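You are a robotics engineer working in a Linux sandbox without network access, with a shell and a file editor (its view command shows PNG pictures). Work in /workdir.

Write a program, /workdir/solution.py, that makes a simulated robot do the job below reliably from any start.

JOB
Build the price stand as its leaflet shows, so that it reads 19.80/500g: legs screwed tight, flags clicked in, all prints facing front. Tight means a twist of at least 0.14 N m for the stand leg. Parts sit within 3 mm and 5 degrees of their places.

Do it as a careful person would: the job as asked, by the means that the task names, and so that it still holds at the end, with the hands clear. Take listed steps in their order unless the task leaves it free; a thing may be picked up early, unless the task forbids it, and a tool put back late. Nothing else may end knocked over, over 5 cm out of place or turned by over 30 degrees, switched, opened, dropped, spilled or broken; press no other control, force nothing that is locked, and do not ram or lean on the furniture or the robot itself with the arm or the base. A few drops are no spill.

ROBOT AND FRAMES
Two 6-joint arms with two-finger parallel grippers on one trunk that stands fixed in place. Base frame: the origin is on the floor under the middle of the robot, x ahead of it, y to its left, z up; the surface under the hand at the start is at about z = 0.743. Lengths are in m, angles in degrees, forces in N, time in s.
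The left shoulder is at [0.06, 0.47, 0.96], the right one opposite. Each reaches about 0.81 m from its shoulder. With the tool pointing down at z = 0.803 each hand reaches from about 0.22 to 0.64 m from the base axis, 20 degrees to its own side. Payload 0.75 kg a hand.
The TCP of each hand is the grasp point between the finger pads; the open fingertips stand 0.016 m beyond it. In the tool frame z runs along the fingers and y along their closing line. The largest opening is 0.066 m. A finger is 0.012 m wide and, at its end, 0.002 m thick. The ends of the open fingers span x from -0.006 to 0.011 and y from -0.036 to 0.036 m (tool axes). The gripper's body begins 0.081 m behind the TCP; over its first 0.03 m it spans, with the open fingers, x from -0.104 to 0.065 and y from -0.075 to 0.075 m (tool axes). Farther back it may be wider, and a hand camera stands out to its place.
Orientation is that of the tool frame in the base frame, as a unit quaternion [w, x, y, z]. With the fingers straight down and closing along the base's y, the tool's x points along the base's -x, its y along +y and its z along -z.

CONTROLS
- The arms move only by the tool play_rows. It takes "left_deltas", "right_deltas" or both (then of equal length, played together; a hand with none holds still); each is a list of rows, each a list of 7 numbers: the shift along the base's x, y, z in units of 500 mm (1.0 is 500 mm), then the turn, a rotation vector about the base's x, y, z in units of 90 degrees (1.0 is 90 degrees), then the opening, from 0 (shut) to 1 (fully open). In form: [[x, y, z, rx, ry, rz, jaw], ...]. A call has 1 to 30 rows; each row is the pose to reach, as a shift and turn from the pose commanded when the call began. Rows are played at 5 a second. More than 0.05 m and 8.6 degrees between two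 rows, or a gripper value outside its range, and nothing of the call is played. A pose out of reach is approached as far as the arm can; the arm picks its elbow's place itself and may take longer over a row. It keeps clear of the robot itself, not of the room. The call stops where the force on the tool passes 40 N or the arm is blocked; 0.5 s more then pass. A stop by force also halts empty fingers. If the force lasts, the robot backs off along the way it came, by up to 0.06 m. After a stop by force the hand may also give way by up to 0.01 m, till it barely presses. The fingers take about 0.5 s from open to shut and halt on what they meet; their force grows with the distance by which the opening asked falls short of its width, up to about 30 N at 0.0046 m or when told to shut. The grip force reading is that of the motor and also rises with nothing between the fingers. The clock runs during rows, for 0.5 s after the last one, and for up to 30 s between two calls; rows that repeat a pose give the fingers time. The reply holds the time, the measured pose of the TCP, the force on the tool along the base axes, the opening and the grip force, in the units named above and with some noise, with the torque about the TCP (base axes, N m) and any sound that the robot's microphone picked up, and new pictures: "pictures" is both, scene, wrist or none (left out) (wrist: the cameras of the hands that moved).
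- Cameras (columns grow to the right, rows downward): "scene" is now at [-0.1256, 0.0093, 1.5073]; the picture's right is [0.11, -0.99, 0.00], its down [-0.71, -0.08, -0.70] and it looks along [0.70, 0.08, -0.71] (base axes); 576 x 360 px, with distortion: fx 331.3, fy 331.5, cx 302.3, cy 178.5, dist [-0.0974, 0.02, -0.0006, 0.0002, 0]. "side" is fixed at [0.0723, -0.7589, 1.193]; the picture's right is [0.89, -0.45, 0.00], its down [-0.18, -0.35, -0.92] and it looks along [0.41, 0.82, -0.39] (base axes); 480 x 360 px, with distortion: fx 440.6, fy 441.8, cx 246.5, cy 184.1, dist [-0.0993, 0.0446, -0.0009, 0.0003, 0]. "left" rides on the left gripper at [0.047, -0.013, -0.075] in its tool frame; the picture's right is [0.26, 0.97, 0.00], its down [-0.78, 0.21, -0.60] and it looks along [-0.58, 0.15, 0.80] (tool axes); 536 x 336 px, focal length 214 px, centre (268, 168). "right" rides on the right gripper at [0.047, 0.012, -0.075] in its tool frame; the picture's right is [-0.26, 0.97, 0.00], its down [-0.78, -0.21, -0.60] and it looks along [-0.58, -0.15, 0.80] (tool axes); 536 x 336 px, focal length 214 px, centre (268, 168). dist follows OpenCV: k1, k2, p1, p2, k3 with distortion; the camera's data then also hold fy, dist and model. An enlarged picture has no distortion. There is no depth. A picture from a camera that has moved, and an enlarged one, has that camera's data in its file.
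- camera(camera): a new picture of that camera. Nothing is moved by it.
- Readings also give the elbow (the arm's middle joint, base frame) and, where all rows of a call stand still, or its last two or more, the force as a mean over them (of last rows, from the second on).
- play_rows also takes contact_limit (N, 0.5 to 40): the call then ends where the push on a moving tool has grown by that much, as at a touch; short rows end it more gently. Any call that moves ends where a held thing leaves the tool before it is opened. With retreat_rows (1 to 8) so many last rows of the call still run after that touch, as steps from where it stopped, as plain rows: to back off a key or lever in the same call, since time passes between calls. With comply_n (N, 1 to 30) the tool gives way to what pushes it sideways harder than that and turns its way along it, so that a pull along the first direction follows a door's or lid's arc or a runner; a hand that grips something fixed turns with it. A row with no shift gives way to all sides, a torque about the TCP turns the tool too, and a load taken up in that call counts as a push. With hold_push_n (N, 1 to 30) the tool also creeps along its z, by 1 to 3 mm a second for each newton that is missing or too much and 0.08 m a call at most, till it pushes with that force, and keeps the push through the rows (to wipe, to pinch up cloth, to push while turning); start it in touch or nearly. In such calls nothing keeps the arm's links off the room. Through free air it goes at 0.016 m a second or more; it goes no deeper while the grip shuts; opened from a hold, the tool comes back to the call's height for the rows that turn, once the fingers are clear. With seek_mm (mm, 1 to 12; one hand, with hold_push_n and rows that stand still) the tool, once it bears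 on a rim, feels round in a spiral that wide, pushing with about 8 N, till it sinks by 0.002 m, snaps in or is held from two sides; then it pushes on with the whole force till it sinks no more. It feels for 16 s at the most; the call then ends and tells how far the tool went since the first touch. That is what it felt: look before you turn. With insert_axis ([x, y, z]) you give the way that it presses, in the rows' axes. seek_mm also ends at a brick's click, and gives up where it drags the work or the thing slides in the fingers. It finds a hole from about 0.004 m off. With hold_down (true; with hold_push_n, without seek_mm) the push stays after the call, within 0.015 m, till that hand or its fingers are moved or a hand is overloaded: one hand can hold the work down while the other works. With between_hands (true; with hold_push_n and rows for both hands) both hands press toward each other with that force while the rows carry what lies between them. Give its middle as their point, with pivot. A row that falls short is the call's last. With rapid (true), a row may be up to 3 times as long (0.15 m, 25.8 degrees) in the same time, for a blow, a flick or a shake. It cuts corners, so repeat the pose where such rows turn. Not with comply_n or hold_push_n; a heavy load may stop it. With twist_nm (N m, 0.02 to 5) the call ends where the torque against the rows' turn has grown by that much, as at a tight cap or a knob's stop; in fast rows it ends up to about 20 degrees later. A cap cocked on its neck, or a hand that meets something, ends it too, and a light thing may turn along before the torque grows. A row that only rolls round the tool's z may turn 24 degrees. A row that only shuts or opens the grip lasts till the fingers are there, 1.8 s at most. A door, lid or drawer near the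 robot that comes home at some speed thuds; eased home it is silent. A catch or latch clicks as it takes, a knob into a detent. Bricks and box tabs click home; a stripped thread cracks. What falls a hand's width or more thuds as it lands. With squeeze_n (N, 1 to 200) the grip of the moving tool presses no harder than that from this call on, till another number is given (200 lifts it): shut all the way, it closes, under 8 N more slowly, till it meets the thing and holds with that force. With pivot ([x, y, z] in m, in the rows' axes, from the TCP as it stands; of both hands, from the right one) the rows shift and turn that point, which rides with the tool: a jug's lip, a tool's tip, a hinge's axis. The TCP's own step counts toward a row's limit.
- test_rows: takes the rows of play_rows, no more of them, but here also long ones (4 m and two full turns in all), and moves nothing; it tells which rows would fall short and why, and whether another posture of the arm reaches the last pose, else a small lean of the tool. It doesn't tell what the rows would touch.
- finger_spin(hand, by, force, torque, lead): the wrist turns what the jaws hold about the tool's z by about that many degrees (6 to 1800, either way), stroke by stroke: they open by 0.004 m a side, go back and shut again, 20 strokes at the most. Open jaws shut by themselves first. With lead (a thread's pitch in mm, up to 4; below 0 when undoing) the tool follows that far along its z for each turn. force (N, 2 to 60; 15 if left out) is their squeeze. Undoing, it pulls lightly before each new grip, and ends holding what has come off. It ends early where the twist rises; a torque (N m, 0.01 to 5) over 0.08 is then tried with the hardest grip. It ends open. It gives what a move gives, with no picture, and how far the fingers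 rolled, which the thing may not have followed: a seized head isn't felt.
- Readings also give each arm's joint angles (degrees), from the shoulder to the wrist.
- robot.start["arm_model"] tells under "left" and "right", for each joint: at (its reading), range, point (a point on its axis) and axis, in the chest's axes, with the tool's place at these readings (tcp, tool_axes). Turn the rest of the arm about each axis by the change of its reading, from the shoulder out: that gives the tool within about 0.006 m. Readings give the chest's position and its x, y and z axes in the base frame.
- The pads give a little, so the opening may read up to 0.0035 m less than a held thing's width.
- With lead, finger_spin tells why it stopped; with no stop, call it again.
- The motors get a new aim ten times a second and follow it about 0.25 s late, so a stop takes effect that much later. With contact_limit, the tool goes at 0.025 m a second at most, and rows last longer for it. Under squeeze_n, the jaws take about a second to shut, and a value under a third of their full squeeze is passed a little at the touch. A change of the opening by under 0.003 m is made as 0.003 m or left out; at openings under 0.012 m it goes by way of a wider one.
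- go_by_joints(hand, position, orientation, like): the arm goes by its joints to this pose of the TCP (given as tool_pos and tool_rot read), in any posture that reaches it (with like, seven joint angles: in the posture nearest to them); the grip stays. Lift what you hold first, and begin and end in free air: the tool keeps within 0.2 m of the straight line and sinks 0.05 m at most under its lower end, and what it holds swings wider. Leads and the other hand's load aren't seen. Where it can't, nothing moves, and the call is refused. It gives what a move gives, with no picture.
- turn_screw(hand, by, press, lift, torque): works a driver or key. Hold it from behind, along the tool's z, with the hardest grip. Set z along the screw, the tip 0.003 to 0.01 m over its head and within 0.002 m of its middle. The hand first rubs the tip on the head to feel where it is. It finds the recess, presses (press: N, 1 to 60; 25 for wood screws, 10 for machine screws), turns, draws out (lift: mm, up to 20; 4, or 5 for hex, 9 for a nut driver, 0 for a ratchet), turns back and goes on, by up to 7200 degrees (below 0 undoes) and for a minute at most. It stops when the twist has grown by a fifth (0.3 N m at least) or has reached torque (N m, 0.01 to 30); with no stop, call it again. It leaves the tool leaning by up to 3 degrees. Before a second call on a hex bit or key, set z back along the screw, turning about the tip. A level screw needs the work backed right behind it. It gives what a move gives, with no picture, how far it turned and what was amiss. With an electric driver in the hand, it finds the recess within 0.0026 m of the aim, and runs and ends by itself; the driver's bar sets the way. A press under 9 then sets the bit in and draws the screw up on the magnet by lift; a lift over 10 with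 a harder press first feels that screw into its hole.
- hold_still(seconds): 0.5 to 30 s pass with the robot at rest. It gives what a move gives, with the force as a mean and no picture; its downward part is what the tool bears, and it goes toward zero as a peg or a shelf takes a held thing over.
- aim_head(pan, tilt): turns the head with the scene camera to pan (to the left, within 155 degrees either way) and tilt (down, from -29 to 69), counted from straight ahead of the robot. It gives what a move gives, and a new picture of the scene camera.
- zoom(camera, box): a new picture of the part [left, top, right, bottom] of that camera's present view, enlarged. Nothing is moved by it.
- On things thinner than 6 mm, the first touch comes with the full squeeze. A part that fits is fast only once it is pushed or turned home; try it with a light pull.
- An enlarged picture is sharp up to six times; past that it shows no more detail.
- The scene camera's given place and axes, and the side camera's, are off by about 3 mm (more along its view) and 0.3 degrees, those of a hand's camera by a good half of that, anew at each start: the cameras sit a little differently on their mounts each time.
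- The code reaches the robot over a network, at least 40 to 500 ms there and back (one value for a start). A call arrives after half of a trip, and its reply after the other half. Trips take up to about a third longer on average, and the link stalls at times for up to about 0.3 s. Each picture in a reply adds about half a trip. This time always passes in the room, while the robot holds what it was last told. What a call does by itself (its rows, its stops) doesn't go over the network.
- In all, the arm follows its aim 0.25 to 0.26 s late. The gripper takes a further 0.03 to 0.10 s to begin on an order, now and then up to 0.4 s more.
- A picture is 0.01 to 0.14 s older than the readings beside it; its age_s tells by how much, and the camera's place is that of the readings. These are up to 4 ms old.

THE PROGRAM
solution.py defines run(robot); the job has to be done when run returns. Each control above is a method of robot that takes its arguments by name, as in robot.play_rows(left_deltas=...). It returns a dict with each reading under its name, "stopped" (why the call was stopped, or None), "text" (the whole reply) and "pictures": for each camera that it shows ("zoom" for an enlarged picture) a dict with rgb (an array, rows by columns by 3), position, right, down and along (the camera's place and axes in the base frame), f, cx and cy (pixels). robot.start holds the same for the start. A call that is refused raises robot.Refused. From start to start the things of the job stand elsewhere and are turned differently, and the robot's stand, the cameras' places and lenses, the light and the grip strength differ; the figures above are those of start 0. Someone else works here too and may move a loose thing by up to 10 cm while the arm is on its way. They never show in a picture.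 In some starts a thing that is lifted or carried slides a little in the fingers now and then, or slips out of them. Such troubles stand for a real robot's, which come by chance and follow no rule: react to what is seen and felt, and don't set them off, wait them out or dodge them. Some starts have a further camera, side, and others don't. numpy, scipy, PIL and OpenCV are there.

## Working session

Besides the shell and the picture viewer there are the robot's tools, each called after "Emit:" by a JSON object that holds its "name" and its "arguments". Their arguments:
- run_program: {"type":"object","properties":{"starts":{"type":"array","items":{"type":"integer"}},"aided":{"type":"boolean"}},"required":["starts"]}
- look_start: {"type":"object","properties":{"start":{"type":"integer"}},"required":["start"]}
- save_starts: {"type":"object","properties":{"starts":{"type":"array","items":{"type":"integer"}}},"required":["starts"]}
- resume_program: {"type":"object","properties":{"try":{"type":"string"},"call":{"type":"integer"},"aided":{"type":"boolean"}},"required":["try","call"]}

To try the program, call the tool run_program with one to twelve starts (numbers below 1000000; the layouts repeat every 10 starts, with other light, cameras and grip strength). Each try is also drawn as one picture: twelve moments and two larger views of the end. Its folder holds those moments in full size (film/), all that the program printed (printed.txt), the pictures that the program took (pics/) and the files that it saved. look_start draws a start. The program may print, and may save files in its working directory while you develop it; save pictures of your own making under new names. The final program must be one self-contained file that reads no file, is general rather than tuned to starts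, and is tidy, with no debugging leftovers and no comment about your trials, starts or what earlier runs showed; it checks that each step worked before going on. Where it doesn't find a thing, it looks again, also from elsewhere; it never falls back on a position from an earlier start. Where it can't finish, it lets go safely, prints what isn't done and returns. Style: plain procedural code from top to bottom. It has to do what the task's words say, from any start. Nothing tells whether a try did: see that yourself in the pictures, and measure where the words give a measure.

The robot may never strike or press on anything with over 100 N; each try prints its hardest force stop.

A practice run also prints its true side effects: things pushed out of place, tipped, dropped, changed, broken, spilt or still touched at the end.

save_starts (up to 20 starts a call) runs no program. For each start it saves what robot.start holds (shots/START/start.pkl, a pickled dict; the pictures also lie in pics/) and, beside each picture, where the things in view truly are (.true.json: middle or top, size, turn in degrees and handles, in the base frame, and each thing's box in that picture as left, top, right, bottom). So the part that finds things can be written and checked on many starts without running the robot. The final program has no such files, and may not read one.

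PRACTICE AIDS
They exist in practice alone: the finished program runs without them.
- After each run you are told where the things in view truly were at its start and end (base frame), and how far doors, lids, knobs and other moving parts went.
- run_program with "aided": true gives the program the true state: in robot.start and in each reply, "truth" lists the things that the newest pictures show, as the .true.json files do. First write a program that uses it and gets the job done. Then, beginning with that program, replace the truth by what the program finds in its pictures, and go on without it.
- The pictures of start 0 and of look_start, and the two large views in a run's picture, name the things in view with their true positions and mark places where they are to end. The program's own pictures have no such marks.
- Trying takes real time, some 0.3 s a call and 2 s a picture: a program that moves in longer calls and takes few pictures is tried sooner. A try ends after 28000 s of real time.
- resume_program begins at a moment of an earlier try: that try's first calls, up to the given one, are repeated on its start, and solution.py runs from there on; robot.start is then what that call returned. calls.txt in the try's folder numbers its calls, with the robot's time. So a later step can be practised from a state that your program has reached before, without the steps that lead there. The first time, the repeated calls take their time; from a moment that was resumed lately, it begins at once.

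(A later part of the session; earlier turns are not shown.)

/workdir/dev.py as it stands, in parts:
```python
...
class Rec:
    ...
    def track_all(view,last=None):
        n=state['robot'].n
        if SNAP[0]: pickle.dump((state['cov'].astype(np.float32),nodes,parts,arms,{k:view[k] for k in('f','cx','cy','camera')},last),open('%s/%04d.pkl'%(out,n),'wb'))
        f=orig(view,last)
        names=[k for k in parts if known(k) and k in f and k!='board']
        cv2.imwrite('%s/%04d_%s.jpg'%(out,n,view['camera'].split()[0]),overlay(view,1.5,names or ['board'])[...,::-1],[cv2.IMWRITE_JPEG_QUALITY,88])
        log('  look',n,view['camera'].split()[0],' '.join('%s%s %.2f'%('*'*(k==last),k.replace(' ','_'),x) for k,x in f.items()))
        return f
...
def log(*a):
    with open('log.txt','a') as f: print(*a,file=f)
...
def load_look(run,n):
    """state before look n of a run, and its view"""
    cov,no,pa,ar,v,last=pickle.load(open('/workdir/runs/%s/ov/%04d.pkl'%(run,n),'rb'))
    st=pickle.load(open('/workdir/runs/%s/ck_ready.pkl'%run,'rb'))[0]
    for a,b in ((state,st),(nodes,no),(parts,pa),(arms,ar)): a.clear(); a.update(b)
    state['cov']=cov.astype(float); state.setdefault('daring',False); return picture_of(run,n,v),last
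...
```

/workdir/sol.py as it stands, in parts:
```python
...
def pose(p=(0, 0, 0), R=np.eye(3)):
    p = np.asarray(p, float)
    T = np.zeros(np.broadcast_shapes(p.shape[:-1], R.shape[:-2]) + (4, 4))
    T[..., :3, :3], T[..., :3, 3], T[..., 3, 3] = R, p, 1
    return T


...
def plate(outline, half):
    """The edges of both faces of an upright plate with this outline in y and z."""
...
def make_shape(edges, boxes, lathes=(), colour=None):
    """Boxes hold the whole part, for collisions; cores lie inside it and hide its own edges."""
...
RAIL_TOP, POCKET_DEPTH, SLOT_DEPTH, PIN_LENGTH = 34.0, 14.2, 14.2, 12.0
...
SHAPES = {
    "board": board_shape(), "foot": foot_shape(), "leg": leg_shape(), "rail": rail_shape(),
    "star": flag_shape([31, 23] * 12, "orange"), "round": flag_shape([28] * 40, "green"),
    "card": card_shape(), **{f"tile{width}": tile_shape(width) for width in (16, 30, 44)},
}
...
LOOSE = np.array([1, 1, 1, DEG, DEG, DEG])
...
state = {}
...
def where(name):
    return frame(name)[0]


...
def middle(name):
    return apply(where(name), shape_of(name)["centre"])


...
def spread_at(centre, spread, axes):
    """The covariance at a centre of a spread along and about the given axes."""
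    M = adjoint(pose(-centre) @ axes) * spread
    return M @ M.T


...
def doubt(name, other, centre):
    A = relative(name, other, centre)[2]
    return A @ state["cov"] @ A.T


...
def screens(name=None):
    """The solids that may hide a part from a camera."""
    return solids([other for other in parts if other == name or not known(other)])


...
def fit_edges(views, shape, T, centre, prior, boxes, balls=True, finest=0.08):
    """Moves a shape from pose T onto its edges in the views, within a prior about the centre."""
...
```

View /workdir/tmp/a.png

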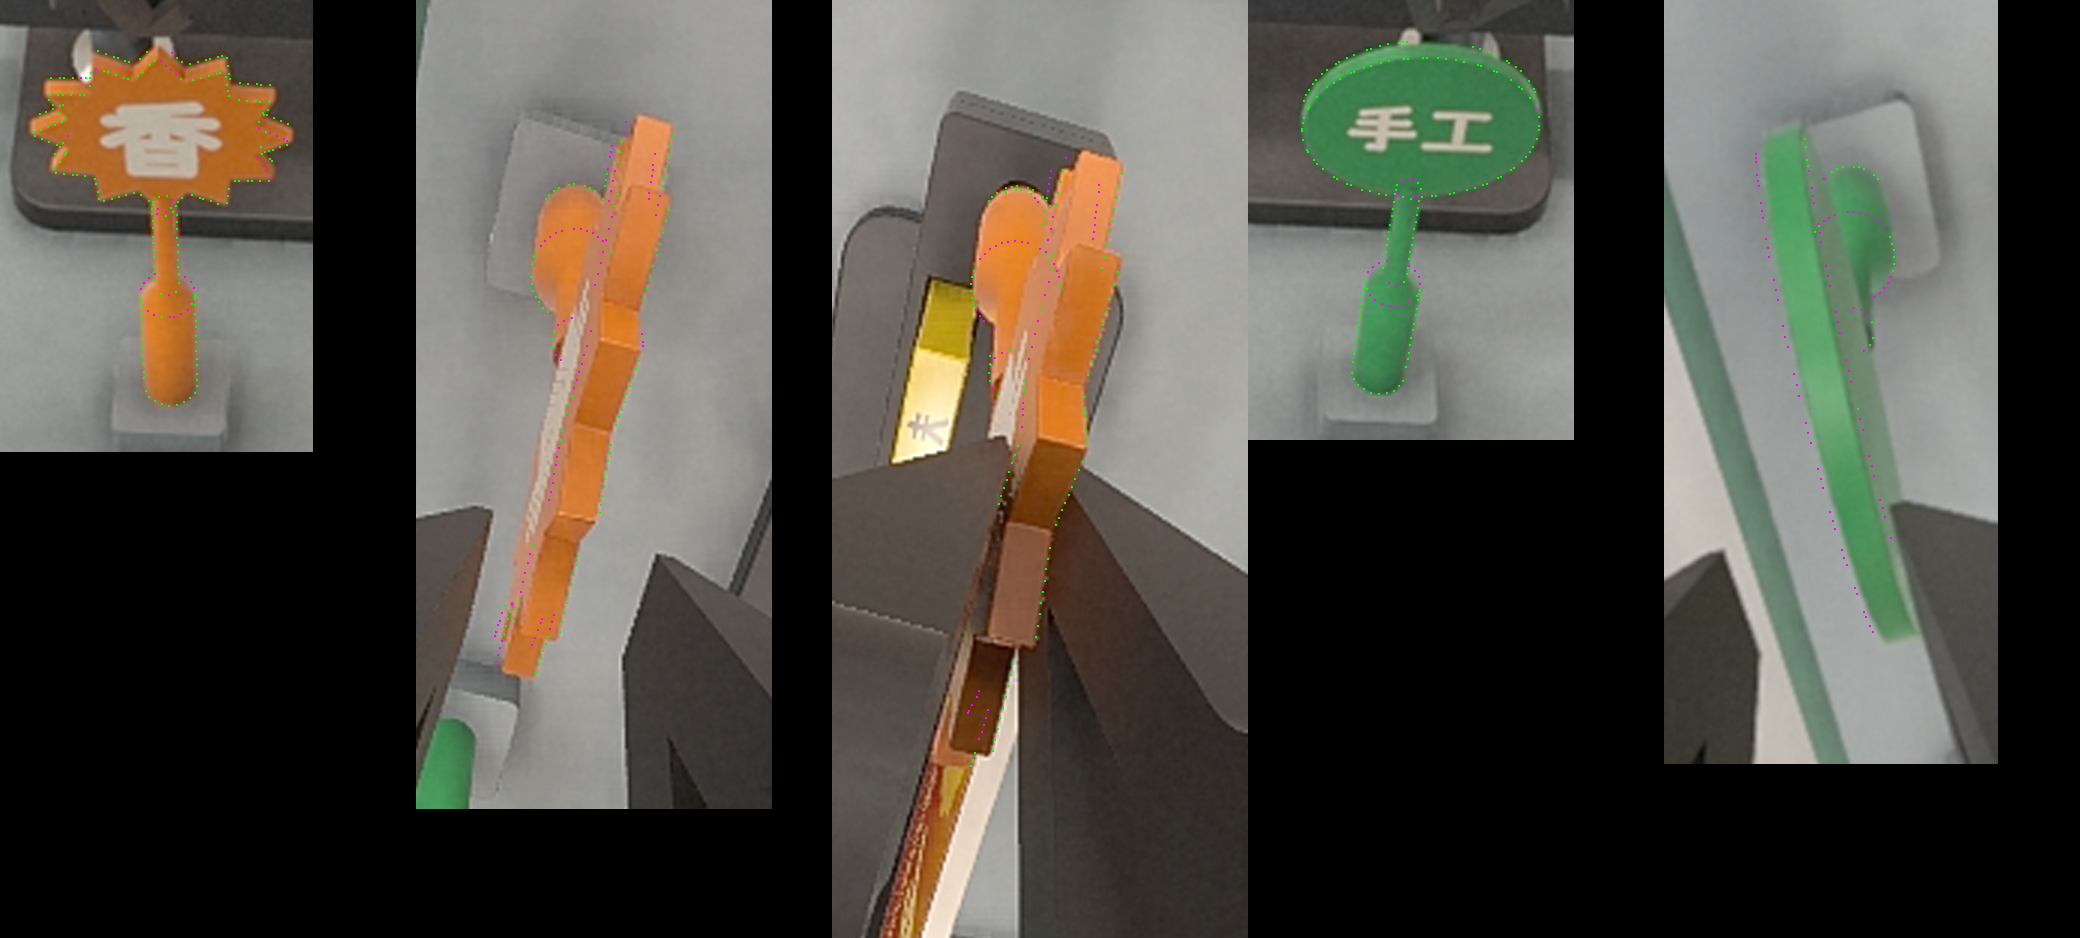

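```bash
cd /workdir && cat > tmp/g2.py <<'E'
from dev import *
import copy
def fshape(radii,colour,half,zc,top):
    a = np.arange(len(radii)) * 2 * np.pi / len(radii)
    outline = np.c_[np.cos(a), np.sin(a)] * np.array(radii)[:, None] + (0, zc)
    r = max(radii)
    head = [(-half, half, -r * w, r * w, zc - r * h, zc + r * h) for w, h in ((1, 0.45), (0.8, 0.8), (0.45, 1))]
    stem = [(3.5, -PIN_LENGTH), (4.5, 1.5 - PIN_LENGTH), (4.5, 0), (7, 0), (7, top), (3, 46), (3, zc - r)]
    shape = make_shape([plate(outline, half)], head, [(0, 0, stem)], colour)
    shape["cores"][:3] = (-half+.8, half-.8, -15, 15, 97, 127)
    shape['edges']=shape['edges'][np.abs(shape['edges'][:,2]-43)>10]
    return shape
data=[]
for run in ('026_start136','026_start131','026_start133','026_start135'):
    for l in open('runs/%s/log.txt'%run):
        m=re.match(r'  look (\d+) (\w+) .*\*(star|round) ',l)
        if m: data.append((run,int(m[1]),m[3]))
data=data[::5]; print(len(data))
variants=[('old',None)]+[(str(v),v) for v in ((2,112,39,31,23,28),(1.75,112,39,31,23,28),(2.2,112,39,31,23,28),(2,112,39,31,22,28),(2,112,39,31,24,27.5),(2,112,39,30.5,23,28.5),(2,112,39,32,23,28),(2,111,39,31,23,28),(2,113,39,31,23,28))]
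res={}
for run,n,nm in data:
    view,last=load_look(run,n)
    state['robot']=None
    try: track_all(view,last)
    except Exception as e: continue
    T,c=where(nm),middle(nm)
    prior=doubt(nm,view['camera'],c)+spread_at(c,LOOSE*(.5,.5,.5,.3,.3,1),pose(c))
    for key,v in variants:
        sh=SHAPES[nm] if v is None else fshape([v[3],v[4]]*12 if nm=='star' else [v[5]]*40,'x',*v[:3])
        f=fit_edges([view],sh,T,c,prior,screens(nm))
        if f: res.setdefault((nm,view['camera']=='scene',key),[]).append(f['support'])
for k in sorted(res): print(k,len(res[k]),np.mean(res[k]).round(3))
E
time ./py tmp/g2.py
```

```text
51
('round', False, '(1.75, 112, 39, 31, 23, 28)') 10 0.893
('round', False, '(2, 111, 39, 31, 23, 28)') 10 0.881
('round', False, '(2, 112, 39, 30.5, 23, 28.5)') 10 0.859
('round', False, '(2, 112, 39, 31, 22, 28)') 10 0.88
('round', False, '(2, 112, 39, 31, 23, 28)') 10 0.88
('round', False, '(2, 112, 39, 31, 24, 27.5)') 10 0.902
('round', False, '(2, 112, 39, 32, 23, 28)') 10 0.878
('round', False, '(2, 113, 39, 31, 23, 28)') 10 0.878
('round', False, '(2.2, 112, 39, 31, 23, 28)') 10 0.875
('round', False, 'old') 10 0.663
('round', True, '(1.75, 112, 39, 31, 23, 28)') 11 0.941
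('round', True, '(2, 111, 39, 31, 23, 28)') 11 0.942
('round', True, '(2, 112, 39, 30.5, 23, 28.5)') 11 0.916
('round', True, '(2, 112, 39, 31, 22, 28)') 11 0.94
('round', True, '(2, 112, 39, 31, 23, 28)') 11 0.94
('round', True, '(2, 112, 39, 31, 24, 27.5)') 11 0.933
('round', True, '(2, 112, 39, 32, 23, 28)') 11 0.94
('round', True, '(2, 113, 39, 31, 23, 28)') 11 0.935
('round', True, '(2.2, 112, 39, 31, 23, 28)') 11 0.936
('round', True, 'old') 11 0.841
('star', False, '(1.75, 112, 39, 31, 23, 28)') 15 0.774
('star', False, '(2, 111, 39, 31, 23, 28)') 15 0.798
('star', False, '(2, 112, 39, 30.5, 23, 28.5)') 15 0.805
('star', False, '(2, 112, 39, 31, 22, 28)') 15 0.787
('star', False, '(2, 112, 39, 31, 23, 28)') 15 0.797
('star', False, '(2, 112, 39, 31, 24, 27.5)') 15 0.799
('star', False, '(2, 112, 39, 32, 23, 28)') 15 0.783
('star', False, '(2, 113, 39, 31, 23, 28)') 15 0.795
('star', False, '(2.2, 112, 39, 31, 23, 28)') 15 0.746
('star', False, 'old') 15 0.629
('star', True, '(1.75, 112, 39, 31, 23, 28)') 15 0.911
('star', True, '(2, 111, 39, 31, 23, 28)') 15 0.903
('star', True, '(2, 112, 39, 30.5, 23, 28.5)') 15 0.91
('star', True, '(2, 112, 39, 31, 22, 28)') 15 0.903
('star', True, '(2, 112, 39, 31, 23, 28)') 15 0.905
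('star', True, '(2, 112, 39, 31, 24, 27.5)') 15 0.894
('star', True, '(2, 112, 39, 32, 23, 28)') 15 0.889
('star', True, '(2, 113, 39, 31, 23, 28)') 15 0.906
('star', True, '(2.2, 112, 39, 31, 23, 28)') 15 0.9
('star', True, 'old') 15 0.822
real	0m18.951s
user	0m18.769s
sys	0m0.377s
```

```bash
cd /workdir && cp -r src tmp/src_ctx9a && cat tmp/ed.py && cat src/p5.py
```

```text
def rep(f,a,b,n=1):
    p='/workdir/src/%s.py'%f; s=open(p).read()
    assert s.count(a)>=1,('missing',f,a[:60])
    assert n==0 or s.count(a)==n,('count',f,s.count(a),a[:60])
    open(p,'w').write(s.replace(a,b))
def func(f,name,new):
    import re
    p='/workdir/src/%s.py'%f; s=open(p).read()
    m=re.search(r'^def %s\(.*?(?=^\S|\Z)'%name,s[:],re.S|re.M) 
    i=s.index('def %s('%name); j=i+1
    m=re.search(r'\n\n\n(?=\S)',s[i:]); j=i+m.start() if m else len(s.rstrip('\n'))
    if not new.strip(): open(p,'w').write(s[:i]+s[j+3:]); return
    open(p,'w').write(s[:i]+new.strip('\n')+s[j:])


# ---------------------------------------------------------------------------- finding things

COUNTS = {"card": 1, "star": 1, "round": 1, "rail": 1, "foot": 1,
          "tile44": 1, "tile30": 8, "tile16": 1, "leg": 2}
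BONUS = {"lying": 0.0, "leaning": -0.1}
WORK_AREA = np.array([(x, y, 0.0) for x in (-235, 270) for y in (-370, 370)])


def outline_of(shape):
    """Some of the edge samples of a shape, with its turned parts taken as prisms."""
    edges = [shape["edges"]]
    for x, y, profile in shape["lathes"]:
        for (r0, z0), (r1, z1) in zip(profile, profile[1:]):
            for a in np.arange(12 if z1 - z0 > 3 else 0) * 30:
                out, n1, n2 = rot(np.outer((a + np.array([0, -15, 15])) * DEG, EZ)) @ EX
                edges.append(line((x, y, z0) + r0 * out, (x, y, z1) + r1 * out, n1, n2))
    edges = np.vstack(edges)
    edges = edges[(edges[:, 6:9] * edges[:, 9:]).sum(1) < 0.99]
    return edges[::len(edges) // (280 if shape["lathes"] else 80)]


OUTLINES = {kind: outline_of(shape) for kind, shape in SHAPES.items()}


def tint(view, colour):
    """How far each pixel has a colour, from 0 to 1."""
    r, g, b = np.moveaxis(view["tones"] ** 2, 2, 0)
    most = np.maximum(r, g)
    u, v = (g - b) / most, (r - g) / most
    tests = {"yellow": (u - 0.8 * v - 0.25, v + 0.14, 0.33 - v),
             "orange": (u - 0.18, v - 0.33, 0.75 - v), "red": (v - 0.65, 0.18 - u),
             "green": (u - 0.3, -v - 0.48), "steel": (0 * u - 0.02, 0.1 - np.hypot(u, v) / 2),
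             "dark": (0.62 - most / np.median(most), 0.25 - np.abs(u), 0.25 - np.abs(v))}
    return np.clip(0.5 + np.min(tests[colour], 0) / 0.1, 0, 1)


def open_pixels(view, names):
    """The pixels that show neither the robot nor the named parts."""
    mask = np.ones(view["rgb"].shape[:2], np.float32)
    for name in names:
        for box in shape_of(name)["boxes"] + np.tile([-1, 1], 3):
            points = [(x, y, z) for x in box[:2] for y in box[2:4] for z in box[4:]]
            pixels, depth = project(view, apply(where(name), points))
            if depth.min() > 10:
                cv2.fillConvexPoly(mask, cv2.convexHull(np.int32(pixels.round())), 0)
    middles, radii = view["balls"]
    for pixel, depth, radius in zip(*project(view, middles), radii):
        if depth > radius + 15:
            cv2.circle(mask, np.int32(pixel).tolist(), int(view["f"] * 1.2 * radius / depth), 0, -1)
    return mask


def outline_scores(view, kind, T, layers, blur):
    """How well the outlines of a part at these poses lie on edges and enclose its colour."""
    edges, scores = OUTLINES[kind], []
    points, n1, n2 = edges[:, :3], edges[:, 6:9], edges[:, 9:]
    sharp = (n1 * n2).sum(1) < 0.8
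    for T in np.array_split(T, len(T) // 2000 + 1):
        eye = apply(inv(T), view["T"][:3, 3])
        one, two = (eye @ n.T > (points * n).sum(1) for n in (n1, n2))
        i, j = np.nonzero((one != two) | (one & sharp))
        on, along, inside = (project(view, apply(T, points + d)[i, j])[0]
                             for d in (0, edges[:, 3:6], -2 * (n1 + n2)))
        within, beyond = (sample(layers, p, cv2.BORDER_CONSTANT) for p in (inside, 2 * on - inside))
        value = edge_agreement(view, on, unit(along - on), blur) + within[:, 0]
        value -= 0.5 * beyond[:, 0] * (one != two)[i, j]
        scores.append(np.bincount(i, within[:, 1] * value, len(T))
                      / np.bincount(i, 0.75 * within[:, 1] + 0.25, len(T)))
    return np.concatenate(scores)


def terrain(points, names):
    """The height of the table, or of the named parts, under each point."""
    heights = np.full(len(points), TABLE_TOP)
    for T, half in (box for name in names for box in placed_boxes(where(name), shape_of(name)["boxes"])):
        over = (np.abs(apply(T, points)[:, :2]) < half[:2]).all(1)
        heights[over] = np.maximum(heights[over], inv(T)[2, 3] + half[2])
    return heights


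def lying_poses(kind):
    """The ways a loose part can rest over the origin, and whether each is a leaning one."""
    tilts = {"leg": (0, 96.6), "foot": (0,), "rail": (0, 90), "card": (90, 70, 45),
             "star": (92,), "round": (92,)}.get(kind, (0, 90, 25, 45, 65))
    ways = [(turn(EY, tilt * DEG), "leaning" if 0 < tilt < 90 else "lying",
             360 if tilt % 90 else 180) for tilt in tilts]
    ways += [(turn(EX, 90 * DEG), "lying", 180)] * kind.startswith("tile")
    shape, poses = SHAPES[kind], []
    for T, rest, span in ways:
        T = T @ pose(-shape["centre"])
        T = up(-apply(T, shape["edges"][:, :3])[:, 2].min()) @ T
        step = 15 if shape["radius"] < 60 else 6
        poses += [(turn(EZ, a * DEG) @ T, rest) for a in range(0, span, step)]
    return poses


def seats(kind):
    """The holders that a kind of part can sit in, as the parts they belong to and poses there."""
    if kind.startswith("tile"):
        places = [("board", (x, y, 29)) for x, y in RACK_SLOTS]
        places += [("rail", (POCKET_X, y, RAIL_TOP - POCKET_DEPTH + 28))
                   for y, width in POCKETS.values() if width >= int(kind[4:])]
    elif kind in ("star", "round"):
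        places = [(parent, (x, s * y, z)) for s in (-1, 1)
                  for parent, x, y, z in (("board", -125, 60, 16), ("rail", 0, HOLE_Y, RAIL_TOP + 1))]
    else:
        places = {"card": [("board", (140, 0, 1)), ("rail", (SLOT_X, 0, RAIL_TOP - SLOT_DEPTH))],
                  "leg": [("foot", (0, y, FOOT_TOP + 4)) for y in (-STUD_Y, STUD_Y)],
                  "rail": [("foot", (0, 0, FOOT_TOP + LEG_SHOULDER))], "foot": []}[kind]
    yaws = np.arange(0, 180, 12) if kind in ("star", "round") else (0,)
    return [(parent, pose(p) @ turn(EZ, a * DEG)) for parent, p in places for a in yaws
            if known(parent) and (parent != "rail" or parts["rail"]["seated"])]


def heart_of(kind):
    """The point in the midst of a part's colour."""
    return np.array((0, 0, 112.0)) if kind in ("star", "round") else SHAPES[kind]["centre"]


def candidates(view, kind, aim, reach):
    """The best different poses for a part that shows within a reach of a point in the view."""
    shape, layers, scale = SHAPES[kind], layers_for(view, kind), pixels_per_mm(view, aim)
    step = max(3, shape["radius"] / 12)
    grid = np.meshgrid(*(np.arange(a, b, step) for a, b in WORK_AREA[::3, :2].T), 0)
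    grid = np.reshape(grid, (3, -1)).T
    grid[:, 2] = terrain(grid, ["board"] + ["foot"] * known("foot"))
    raised = np.c_[grid[:, :2], terrain(grid, ["rail"] * known("rail"))]
    grid = np.vstack([grid, raised[raised[:, 2] > grid[:, 2]]])
    ray = unit(aim - view["T"][:3, 3])
    grid = grid[np.linalg.norm(np.cross(grid - aim, ray), axis=1) < reach + shape["radius"]]
    busy = 5 * scale * np.linalg.norm(edge_field(view, 0), axis=2) * layers[..., 1]
    seeds = cv2.GaussianBlur(busy if kind == "leg" else layers[..., 0], (0, 0), 3 * scale)
    poses = [where(parent) @ T for parent, T in seats(kind)]
    rests = [parent for parent, _ in seats(kind)]
    for T, rest in lying_poses(kind):
        shows = sample(seeds, project(view, grid + apply(T, heart_of(kind)))[0], cv2.BORDER_CONSTANT) > 0.4
        poses += list(pose(grid[shows]) @ T)
        rests += [rest] * shows.sum()
    poses, rests = np.reshape(poses, (-1, 4, 4)), np.array(rests)
    near = np.linalg.norm(np.cross(apply(poses, heart_of(kind)) - aim, ray), axis=1) < reach
    if not near.any():
        return []
    poses, rests = poses[near], rests[near]
    scores = outline_scores(view, kind, poses, layers, round(max(1, step * scale / 2.5), 1))
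    scores += np.array([BONUS.get(rest, 0.25) for rest in rests]) * (0.3 if kind == "leg" else 1)
    scores += 0.012 * np.minimum(terrain(apply(poses, shape["centre"]), ["board"]), 0)
    order, best = np.argsort(-scores)[:8000], []
    poses, rests, scores = poses[order], rests[order], scores[order]
    hearts, axes = apply(poses, heart_of(kind)), np.abs(poses[:, :3, :3])
    left = np.ones(len(order), bool)
    while left.any() and len(best) < 80:
        k = left.argmax()
        best.append(dict(kind=kind, T=poses[k], score=scores[k], rest=str(rests[k]), heart=hearts[k]))
        left &= ((np.linalg.norm(hearts - hearts[k], axis=1) > 4 * step) | (rests != rests[k])
                 | ((np.abs(axes - axes[k]).max((1, 2)) > 0.4) & (reach < 200)))
    return best


def plainly_seated(guess):
    return guess["rest"] not in BONUS and guess["score"] > 1.25


def layers_for(view, kind):
    """For each pixel, whether it has a kind's colour and whether it is still to be explained."""
    grounds = [name for name in ("board", "rail", "foot") if known(name)]
    covers = [name for name in parts if known(name) and name not in grounds]
    free = open_pixels(view, covers + ["rail"] * (kind == "foot" and known("rail")))
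    if kind == "leg":
        for name in grounds:
            edges = seen_edges(view, shape_of(name), where(name), [], 3000, False)
            for pixel in project(view, edges[:, :3])[0]:
                cv2.circle(free, np.int32(pixel.round()).tolist(), 2, 0, -1)
    return np.dstack([tint(view, SHAPES[kind]["colour"]) * free, free]).astype(np.float32)


def settle(view, guess):
    """Refines a candidate in a close view. Returns it with its fit and a mark of its worth."""
    kind, T, shape = guess["kind"], guess["T"], SHAPES[guess["kind"]]
    centre, layers, boxes = apply(T, shape["centre"]), layers_for(view, kind), screens()
    size, loose = max(3, shape["radius"] / 15), guess["rest"] in BONUS
    spread = LOOSE * ((size, size, 0.6, 0.8, 0.8, 8 if size < 4 else 3) if guess["rest"] == "lying"
                      else (4, 4, 2, 10, 10, 10))
    prior = doubt("board" if loose else guess["rest"], view["camera"], centre)
    prior += np.diag(spread ** 2) if loose else spread_at(centre, 1.5 * PLAY[kind], heel(kind, T))

    def score(d, cov):
        blur = power_of_two(pixels_per_mm(view, centre) * np.sqrt(cov[0, 0]) / 3)
        return (outline_scores(view, kind, twist(d, centre) @ T, layers, blur)
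                - 0.004 * (d @ np.linalg.inv(prior) * d).sum(1))

    if loose:
        d = search(score, np.zeros(6), prior, 4, 150)
        T, centre = twist(d, centre) @ T, centre + d[:3]
        prior = np.diag(np.minimum(spread, LOOSE * (1, 1, 1, 3, 3, 2)) ** 2)
    fit = fit_edges([view], shape, T, centre, prior, boxes)
    if fit is None or (loose and overlap(kind, fit["T"], boxes) > 4):
        return None
    outline = outline_scores(view, kind, fit["T"][None], layers, 1.0)[0]
    hull = cv2.convexHull(np.float32(project(view, apply(fit["T"], shape["corners"]))[0]))
    mark = fit["support"] + outline / (1.2 if kind == "leg" else 2) + BONUS.get(guess["rest"], 0.2)
    return dict(guess, fit=fit, spread=spread, outline=outline, area=cv2.contourArea(hull), mark=mark)


def overlap(kind, T, boxes):
    """How deep a part at pose T would reach into the boxes."""
    points = apply(T, OUTLINES[kind][:, :3])
    return max((half - np.abs(apply(B, points))).min(1).max() for B, half in boxes)


def missing(kind):
    return COUNTS[kind] - sum(part["kind"] == kind and not part["lost"] for part in parts.values())


def find_in(view, kinds, aim):
    """Looks for the missing parts of these kinds in a view, and at each likely spot closely."""
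    def best_first(view, aim, reach):
        guesses = [g for kind in kinds if missing(kind) for g in candidates(view, kind, aim, reach)]
        return sorted(guesses, key=lambda g: -g["score"] - plainly_seated(g))

    camera, tried, failures = view["camera"], [], 0
    for spot in best_first(view, aim, 1000):
        kind, shape = spot["kind"], SHAPES[spot["kind"]]
        pixel = project(view, spot["heart"][None])[0]
        reach = 0.6 * shape["radius"]
        if any(np.linalg.norm(pixel - old) < reach * pixels_per_mm(view, spot["heart"]) for old in tried):
            continue
        if failures > 7 or spot["score"] < (0.25 if kind == "leg" else 0.5) or not any(map(missing, kinds)):
            break
        if tried and sample(layers_for(view, kind), pixel)[0, 1] < 0.5 and kind != "leg":
            continue
        tried.append(pixel)
        close = snap(camera, box_round(camera, round_about(apply(spot["T"], shape["centre"]), shape["radius"] + 15)))
        rivals = best_first(close, spot["heart"], reach)
        rivals = [g for k, g in enumerate(rivals) if k < 3 or (g["score"] > rivals[0]["score"] - 0.35 and (
            g["kind"], g["rest"]) not in [(r["kind"], r["rest"]) for r in rivals[:k]])]
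        rivals += [dict(g, T=twist(np.r_[0, 0, 0, np.pi * EZ], g["heart"]) @ g["T"])
                   for g in rivals if g["kind"] == "rail"]
        rivals = [r for r in (settle(close, g) for g in rivals) if r]
        best = max(rivals, key=lambda r: r["mark"] + 0.3 * (np.log(r["area"]) + plainly_seated(r)),
                   default=None)
        if best and best["fit"]["support"] > 0.65 and best["mark"] > 1.25 and (
                best["outline"] > 0.85 or not best["kind"].startswith("tile")):
            adopt(close, best)
        else:
            failures += 1


def adopt(view, find):
    """Enters a find among the parts, under the first name of its kind that is free."""
    kind, fit, rest = find["kind"], find["fit"], find["rest"]
    names = [kind] if COUNTS[kind] == 1 else [f"{kind} {k}" for k in range(COUNTS[kind])]
    name = next(name for name in names if name not in parts or parts[name]["lost"])
    ways = [np.eye(4), turn(EZ, np.pi)] if kind in ("foot", "card", "star", "round") else []
    about = max(ways, key=lambda way: front_mark(view, name, fit["T"] @ way), default=np.eye(4))
    T = fit["T"] @ about
    if kind == "foot":
        put_part(name, kind, pose(T[:3, 3] * (1, 1, 0)) @ turn(EZ, np.arctan2(T[1, 0], T[0, 0])), 5 * SLIDING)
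    else:
        put_part(name, kind, T, find["spread"])
    if rest not in BONUS:
        pin_down(name, rest, inv(where(rest)) @ find["T"] @ about, True)
    parts[name].update({"prints": np.zeros((len(TILES), 4)), "failed grasps": [], "failed places": []})
    absorb(name, view["camera"], middle(name), inv(view["T"]) @ T, fit["info"], fit["pull"])
    read_tile(view, name, T)


def front_mark(view, name, T):
    """How well a view bears out that a part's front is where pose T has it."""
    if name == "foot":
        return T[:3, 0] @ (where(name)[:3, 0] if name in parts else EX)
    facing = -np.sign(apply(inv(T), view["T"][:3, 3])[0])
    if name == "card":
        return facing
    points = [(-2.5 * facing, y, z) for y in range(-12, 13) for z in range(104, 121)]
    colours = sample(view["rgb"], project(view, apply(T, points))[0])
    return facing * ((colours.min(1) > 0.7 * colours.max(1)).mean() - 0.08)


# ---------------------------------------------------------------------------- reading the tiles
# Each tile gathers evidence for every print and for each of the four ways round that it can be.

TILES = {"yuan": "Y", "one": "1", "nine": "9", "point": ".", "eight": "8", "zero": "0",
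         "weight": "/500g", "three": "3", "five": "5", "seven": "7"}
FLIPS = [np.eye(4)] + [turn(axis, np.pi) for axis in (EX, EY, EZ)]
FACES = ((pose((-5, 0, 0), np.c_[-EY, EZ, -EX]), 56), (pose((0, 0, 28), np.c_[-EY, EX, EZ]), 10))
YUAN = np.array([[(-9, 21), (0, 7.5)], [(9, 21), (0, 7.5)], [(0, 7.5), (0, -10)],
                 [(-6.5, 5), (6.5, 5)], [(-6.5, -2.3), (6.5, -2.3)]])
DIGITS = {"1": "gh", "9": "dcabfe", "8": "abfeacd", "0": "abfea", "3": "abdcdfe", "5": "bacdfe", "7": "abf"}
NODES = dict(zip("abcdefgh", [(u, v) for v in (23.5, 7.1, -9.3) for u in (-9.2, 9.2)] + [(0, 23.5), (0, -9.3)]))


def tile_kind(tile):
    return f"tile{POCKETS.get(tile, (0, 30))[1]}"


ROWS = {kind: [k for k, tile in enumerate(TILES) if tile_kind(tile) == kind] for kind in map(tile_kind, TILES)}


def draw_print(tile, height):
    """The ink on a tile's front or on its top end, at two cells a mm."""
    text, front = TILES[tile], height > 10
    ink = np.zeros((10 * height, 10 * int(tile_kind(tile)[4:])), np.uint8)

    def draw(strokes, width):
        pixels = np.array(strokes) * (10, -10) + np.array(ink.shape[::-1]) / 2
        cv2.polylines(ink, np.int32(pixels), False, 255, int(10 * width))

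    if text == "Y":
        draw(YUAN if front else 0.21 * (YUAN - (0, 5.5)), 3.2 if front else 1.0)
    elif text == ".":
        draw([[(0, -5 * front)] * 2], 8.5 if front else 3.8)
    elif front and text in DIGITS:
        draw([[NODES[node] for node in DIGITS[text]]], 4.7)
    elif text == "1":
        draw([[(-1.6, 2), (0.2, 3.1), (0.2, -3.1), (-1.8, -3.1), (2, -3.1)]], 1.2)
    else:
        page = cv2.putText(np.zeros((200, 600), np.uint8), text if front else text.strip("/"),
                           (20, 120), cv2.FONT_HERSHEY_SIMPLEX, 3, 255, 13)
        x, y, w, h = cv2.boundingRect(page)
        size = (310, 110) if front else (200, 70) if len(text) > 1 else (49, 74)
        top, left = (ink.shape[0] - size[1]) // 2, (ink.shape[1] - size[0]) // 2
        ink[top:top + size[1], left:left + size[0]] = cv2.resize(page[y:y + h, x:x + w], size)
    return cv2.resize(ink.astype(np.float32) / 255, None, fx=0.2, fy=0.2, interpolation=cv2.INTER_AREA)


PRINTS = {(tile, height): draw_print(tile, height) for tile in TILES for _, height in FACES}


def ink_edges(tile):
    """The outlines of the strokes on a tile's front; small lettering is left out."""
    ink, face = np.uint8(cv2.resize(PRINTS[tile, 56], None, fx=5, fy=5) > 0.5), FACES[0][0]
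    edges = [np.zeros((0, 12))]
    for contour in cv2.findContours(ink, cv2.RETR_LIST, cv2.CHAIN_APPROX_NONE)[0] * (tile != "weight"):
        places = (contour[::10, 0] + 0.5 - np.array(ink.shape[::-1]) / 2) / (10, -10)
        points = apply(face, np.c_[places, np.zeros(len(places))])
        along = unit(np.roll(points, 1, 0) - np.roll(points, -1, 0))
        edges.append(np.c_[points, along, np.tile(face[:3, 2], (len(points), 2))])
    return np.vstack(edges)


INK = {tile: ink_edges(tile) for tile in TILES}


def best_reading(name):
    """The likeliest print of a tile and way round, and by how much it leads the next best."""
    rows = ROWS[parts[name]["kind"]]
    evidence = parts[name]["prints"][rows]
    row, flip = np.unravel_index(evidence.argmax(), evidence.shape)
    return list(TILES)[rows[row]], FLIPS[flip], np.diff(np.sort(evidence, None))[-1]


def printed_shape(name):
    """The shape of a part; that of a tile that has been read takes in the edges of its print."""
    shape = shape_of(name)
    if name.startswith("tile"):
        tile, flip, lead = best_reading(name)
        if lead > 4:
            ink = (INK[tile].reshape(-1, 3) @ flip[:3, :3]).reshape(-1, 12)
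            shape = dict(shape, edges=np.vstack([shape["edges"], ink]))
    return shape


def face_costs(view, name, face, height):
    """How badly a face that the view shows fits a blank and each print; None if it does not show."""
    kind, eye = parts[name]["kind"], view["T"][:3, 3]
    width, facing = int(kind[4:]), unit(apply(inv(face), eye))[2]
    if facing < 0.2:
        return None
    v, u = np.mgrid[height / 2 - 0.25:-height / 2:-0.5, 0.25 - width / 2:width / 2:0.5]
    points = apply(face, np.c_[u.ravel(), v.ravel(), 0 * u.ravel()])
    pixels = project(view, points)[0].reshape(u.shape + (2,))
    shows = ~hidden(points, eye, screens(name), view["balls"], 1).reshape(u.shape) & in_frame(view, pixels)
    shows = np.float32(shows & (np.abs(u) < width / 2 - 1) & (np.abs(v) < height / 2 - 0.7))
    green = sample(view["tones"], pixels)[..., 1] ** 2
    kernel = np.ones((1, 17) if height == 10 else (17, 17), np.uint8)
    ink = shows * (1 - green / cv2.morphologyEx(green, cv2.MORPH_CLOSE, kernel))
    blur = [np.hypot(0.5, 1.2 / np.linalg.norm(step - pixels[0, 0])) for step in (pixels[0, 1], pixels[1, 0])]
    blank = (ink ** 2).sum() + 0.06 ** 2 * ink.size
    costs = np.full(len(TILES), blank)
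    for k, tile in enumerate(TILES):
        if tile_kind(tile) == kind:
            glyph = cv2.GaussianBlur(PRINTS[tile, height], (0, 0), blur[0], sigmaY=blur[1])
            cross, energy = (cv2.matchTemplate(np.pad(a, 3), b, cv2.TM_CCORR)
                             for a, b in ((ink, glyph), (shows, glyph ** 2)))
            gain = np.clip(cross / (energy + 1e-6), min(facing, 0.45), 0.9)
            costs[k] += (gain ** 2 * energy - 2 * gain * cross).min()
    return blank, costs


def read_tile(view, name, T):
    """Adds what a view shows of a tile's faces to its evidence."""
    if not name.startswith("tile") or best_reading(name)[2] > 40:
        return
    for face, height in FACES:
        seen = [face_costs(view, name, T @ flip @ face, height) for flip in FLIPS]
        if any(seen):
            blank = next(blank for blank, _ in filter(None, seen))
            costs = np.transpose([own[1] if own else np.full(len(TILES), blank) for own in seen])
            parts[name]["prints"] -= np.minimum(8 * (costs / costs.min() - 1), 10)


def tile_named(tile):
    """The part that is likeliest to be a tile, turned the way round that its prints show."""
    names = [name for name in parts if parts[name]["kind"] == tile_kind(tile) and known(name)]
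    rows = ROWS[tile_kind(tile)]
    table = np.reshape([parts[name]["prints"][rows].max(1) for name in names], (-1, len(rows)))
    for i, j in zip(*linear_sum_assignment(table, maximize=True)):
        if list(TILES)[rows[j]] == tile:
            part, at, cov = parts[names[i]], nodes[names[i]]["at"], state["cov"]
            flip = (part["prints"][rows[j]] + (0.5, 0, 0, 0)).argmax()
            part["prints"] = part["prints"][:, np.arange(4) ^ flip]
            nodes[names[i]]["T"] = nodes[names[i]]["T"] @ FLIPS[flip]
            cov[at] = adjoint(FLIPS[flip]) @ cov[at]
            cov[:, at] = cov[:, at] @ adjoint(FLIPS[flip]).T
            return names[i]
    return None
```

```bash
cd /workdir && cat > tmp/g3.py <<'E'
import re,glob,numpy as np
out=[]
for f in sorted(glob.glob('/workdir/runs/02[56]_*/log.txt')):
    ing=None; k=0
    for l in open(f):
        m=re.match(r'#+ (\d+) t=\d+ grip (\S+( \d)?)',l)
        if m: ing=m[2]; k=0; seen=0
        if re.match(r'#+ \d+ grip ->',l): ing=None
        if ing and l.startswith('  look'): seen=1
        m=re.match(r'  move (\d+) \w+ (\d+) miss \[(.*?)\]',l)
        if m and ing and seen:
            v=np.array(m[3].split(),float); out.append((np.linalg.norm(v),v[2],f.split('/')[-2],m[1],ing,k)); k+=1
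a=np.array([o[0] for o in out]); print(len(a),np.percentile(a,[50,90,95,99]))
for o in out:
    if o[0]>3.8 and int(o[3])<1000: print('%.1f %.1f'%o[:2],*o[2:])
E
python3 tmp/g3.py
```

```text
872 [ 1.3453624   3.04729324  5.41484843 28.40594392]
3.8 2.7 025_start120 409 tile30 5 2
6.2 5.4 025_start120 680 card 1
4.8 3.4 025_start120 683 card 2
5.2 -5.0 025_start120 849 star 0
4.1 3.6 025_start121 333 rail 2
4.4 4.3 025_start121 446 tile30 6 1
4.5 4.3 025_start121 481 tile30 6 1
6.7 -6.7 025_start121 772 card 1
6.4 -6.3 025_start121 775 card 2
5.0 4.9 025_start123 889 card 0
5.1 5.1 025_start123 892 card 1
5.2 5.1 025_start127 538 tile30 5 1
5.2 5.1 025_start127 813 card 0
4.5 4.5 025_start127 816 card 1
3.8 3.5 025_start128 484 rail 2
4.7 4.2 025_start128 627 tile30 3 0
4.2 4.2 025_start128 999 card 1
4.0 3.7 026_start130 631 card 2
3.8 3.1 026_start130 646 tile30 7 1
4.3 4.1 026_start130 771 card 2
11.2 10.4 026_start130 896 star 0
26.5 23.9 026_start130 899 star 1
34.0 31.3 026_start130 902 star 2
11.1 10.6 026_start130 968 tile30 6 1
14.8 14.0 026_start130 971 tile30 6 2
6.7 6.5 026_start131 823 card 1
6.8 -6.6 026_start131 826 card 2
4.6 -4.4 026_start132 449 tile30 6 0
10.3 9.2 026_start132 820 star 0
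27.5 23.9 026_start132 823 star 1
4.8 -4.2 026_start133 729 tile30 5 1
11.3 10.5 026_start135 883 star 0
30.0 25.3 026_start135 886 star 1
3.9 3.4 026_start136 254 rail 2
5.7 -5.6 026_start136 355 tile30 5 0
10.0 9.5 026_start136 786 star 0
21.5 19.2 026_start136 789 star 1
30.5 27.4 026_start136 792 star 2
```

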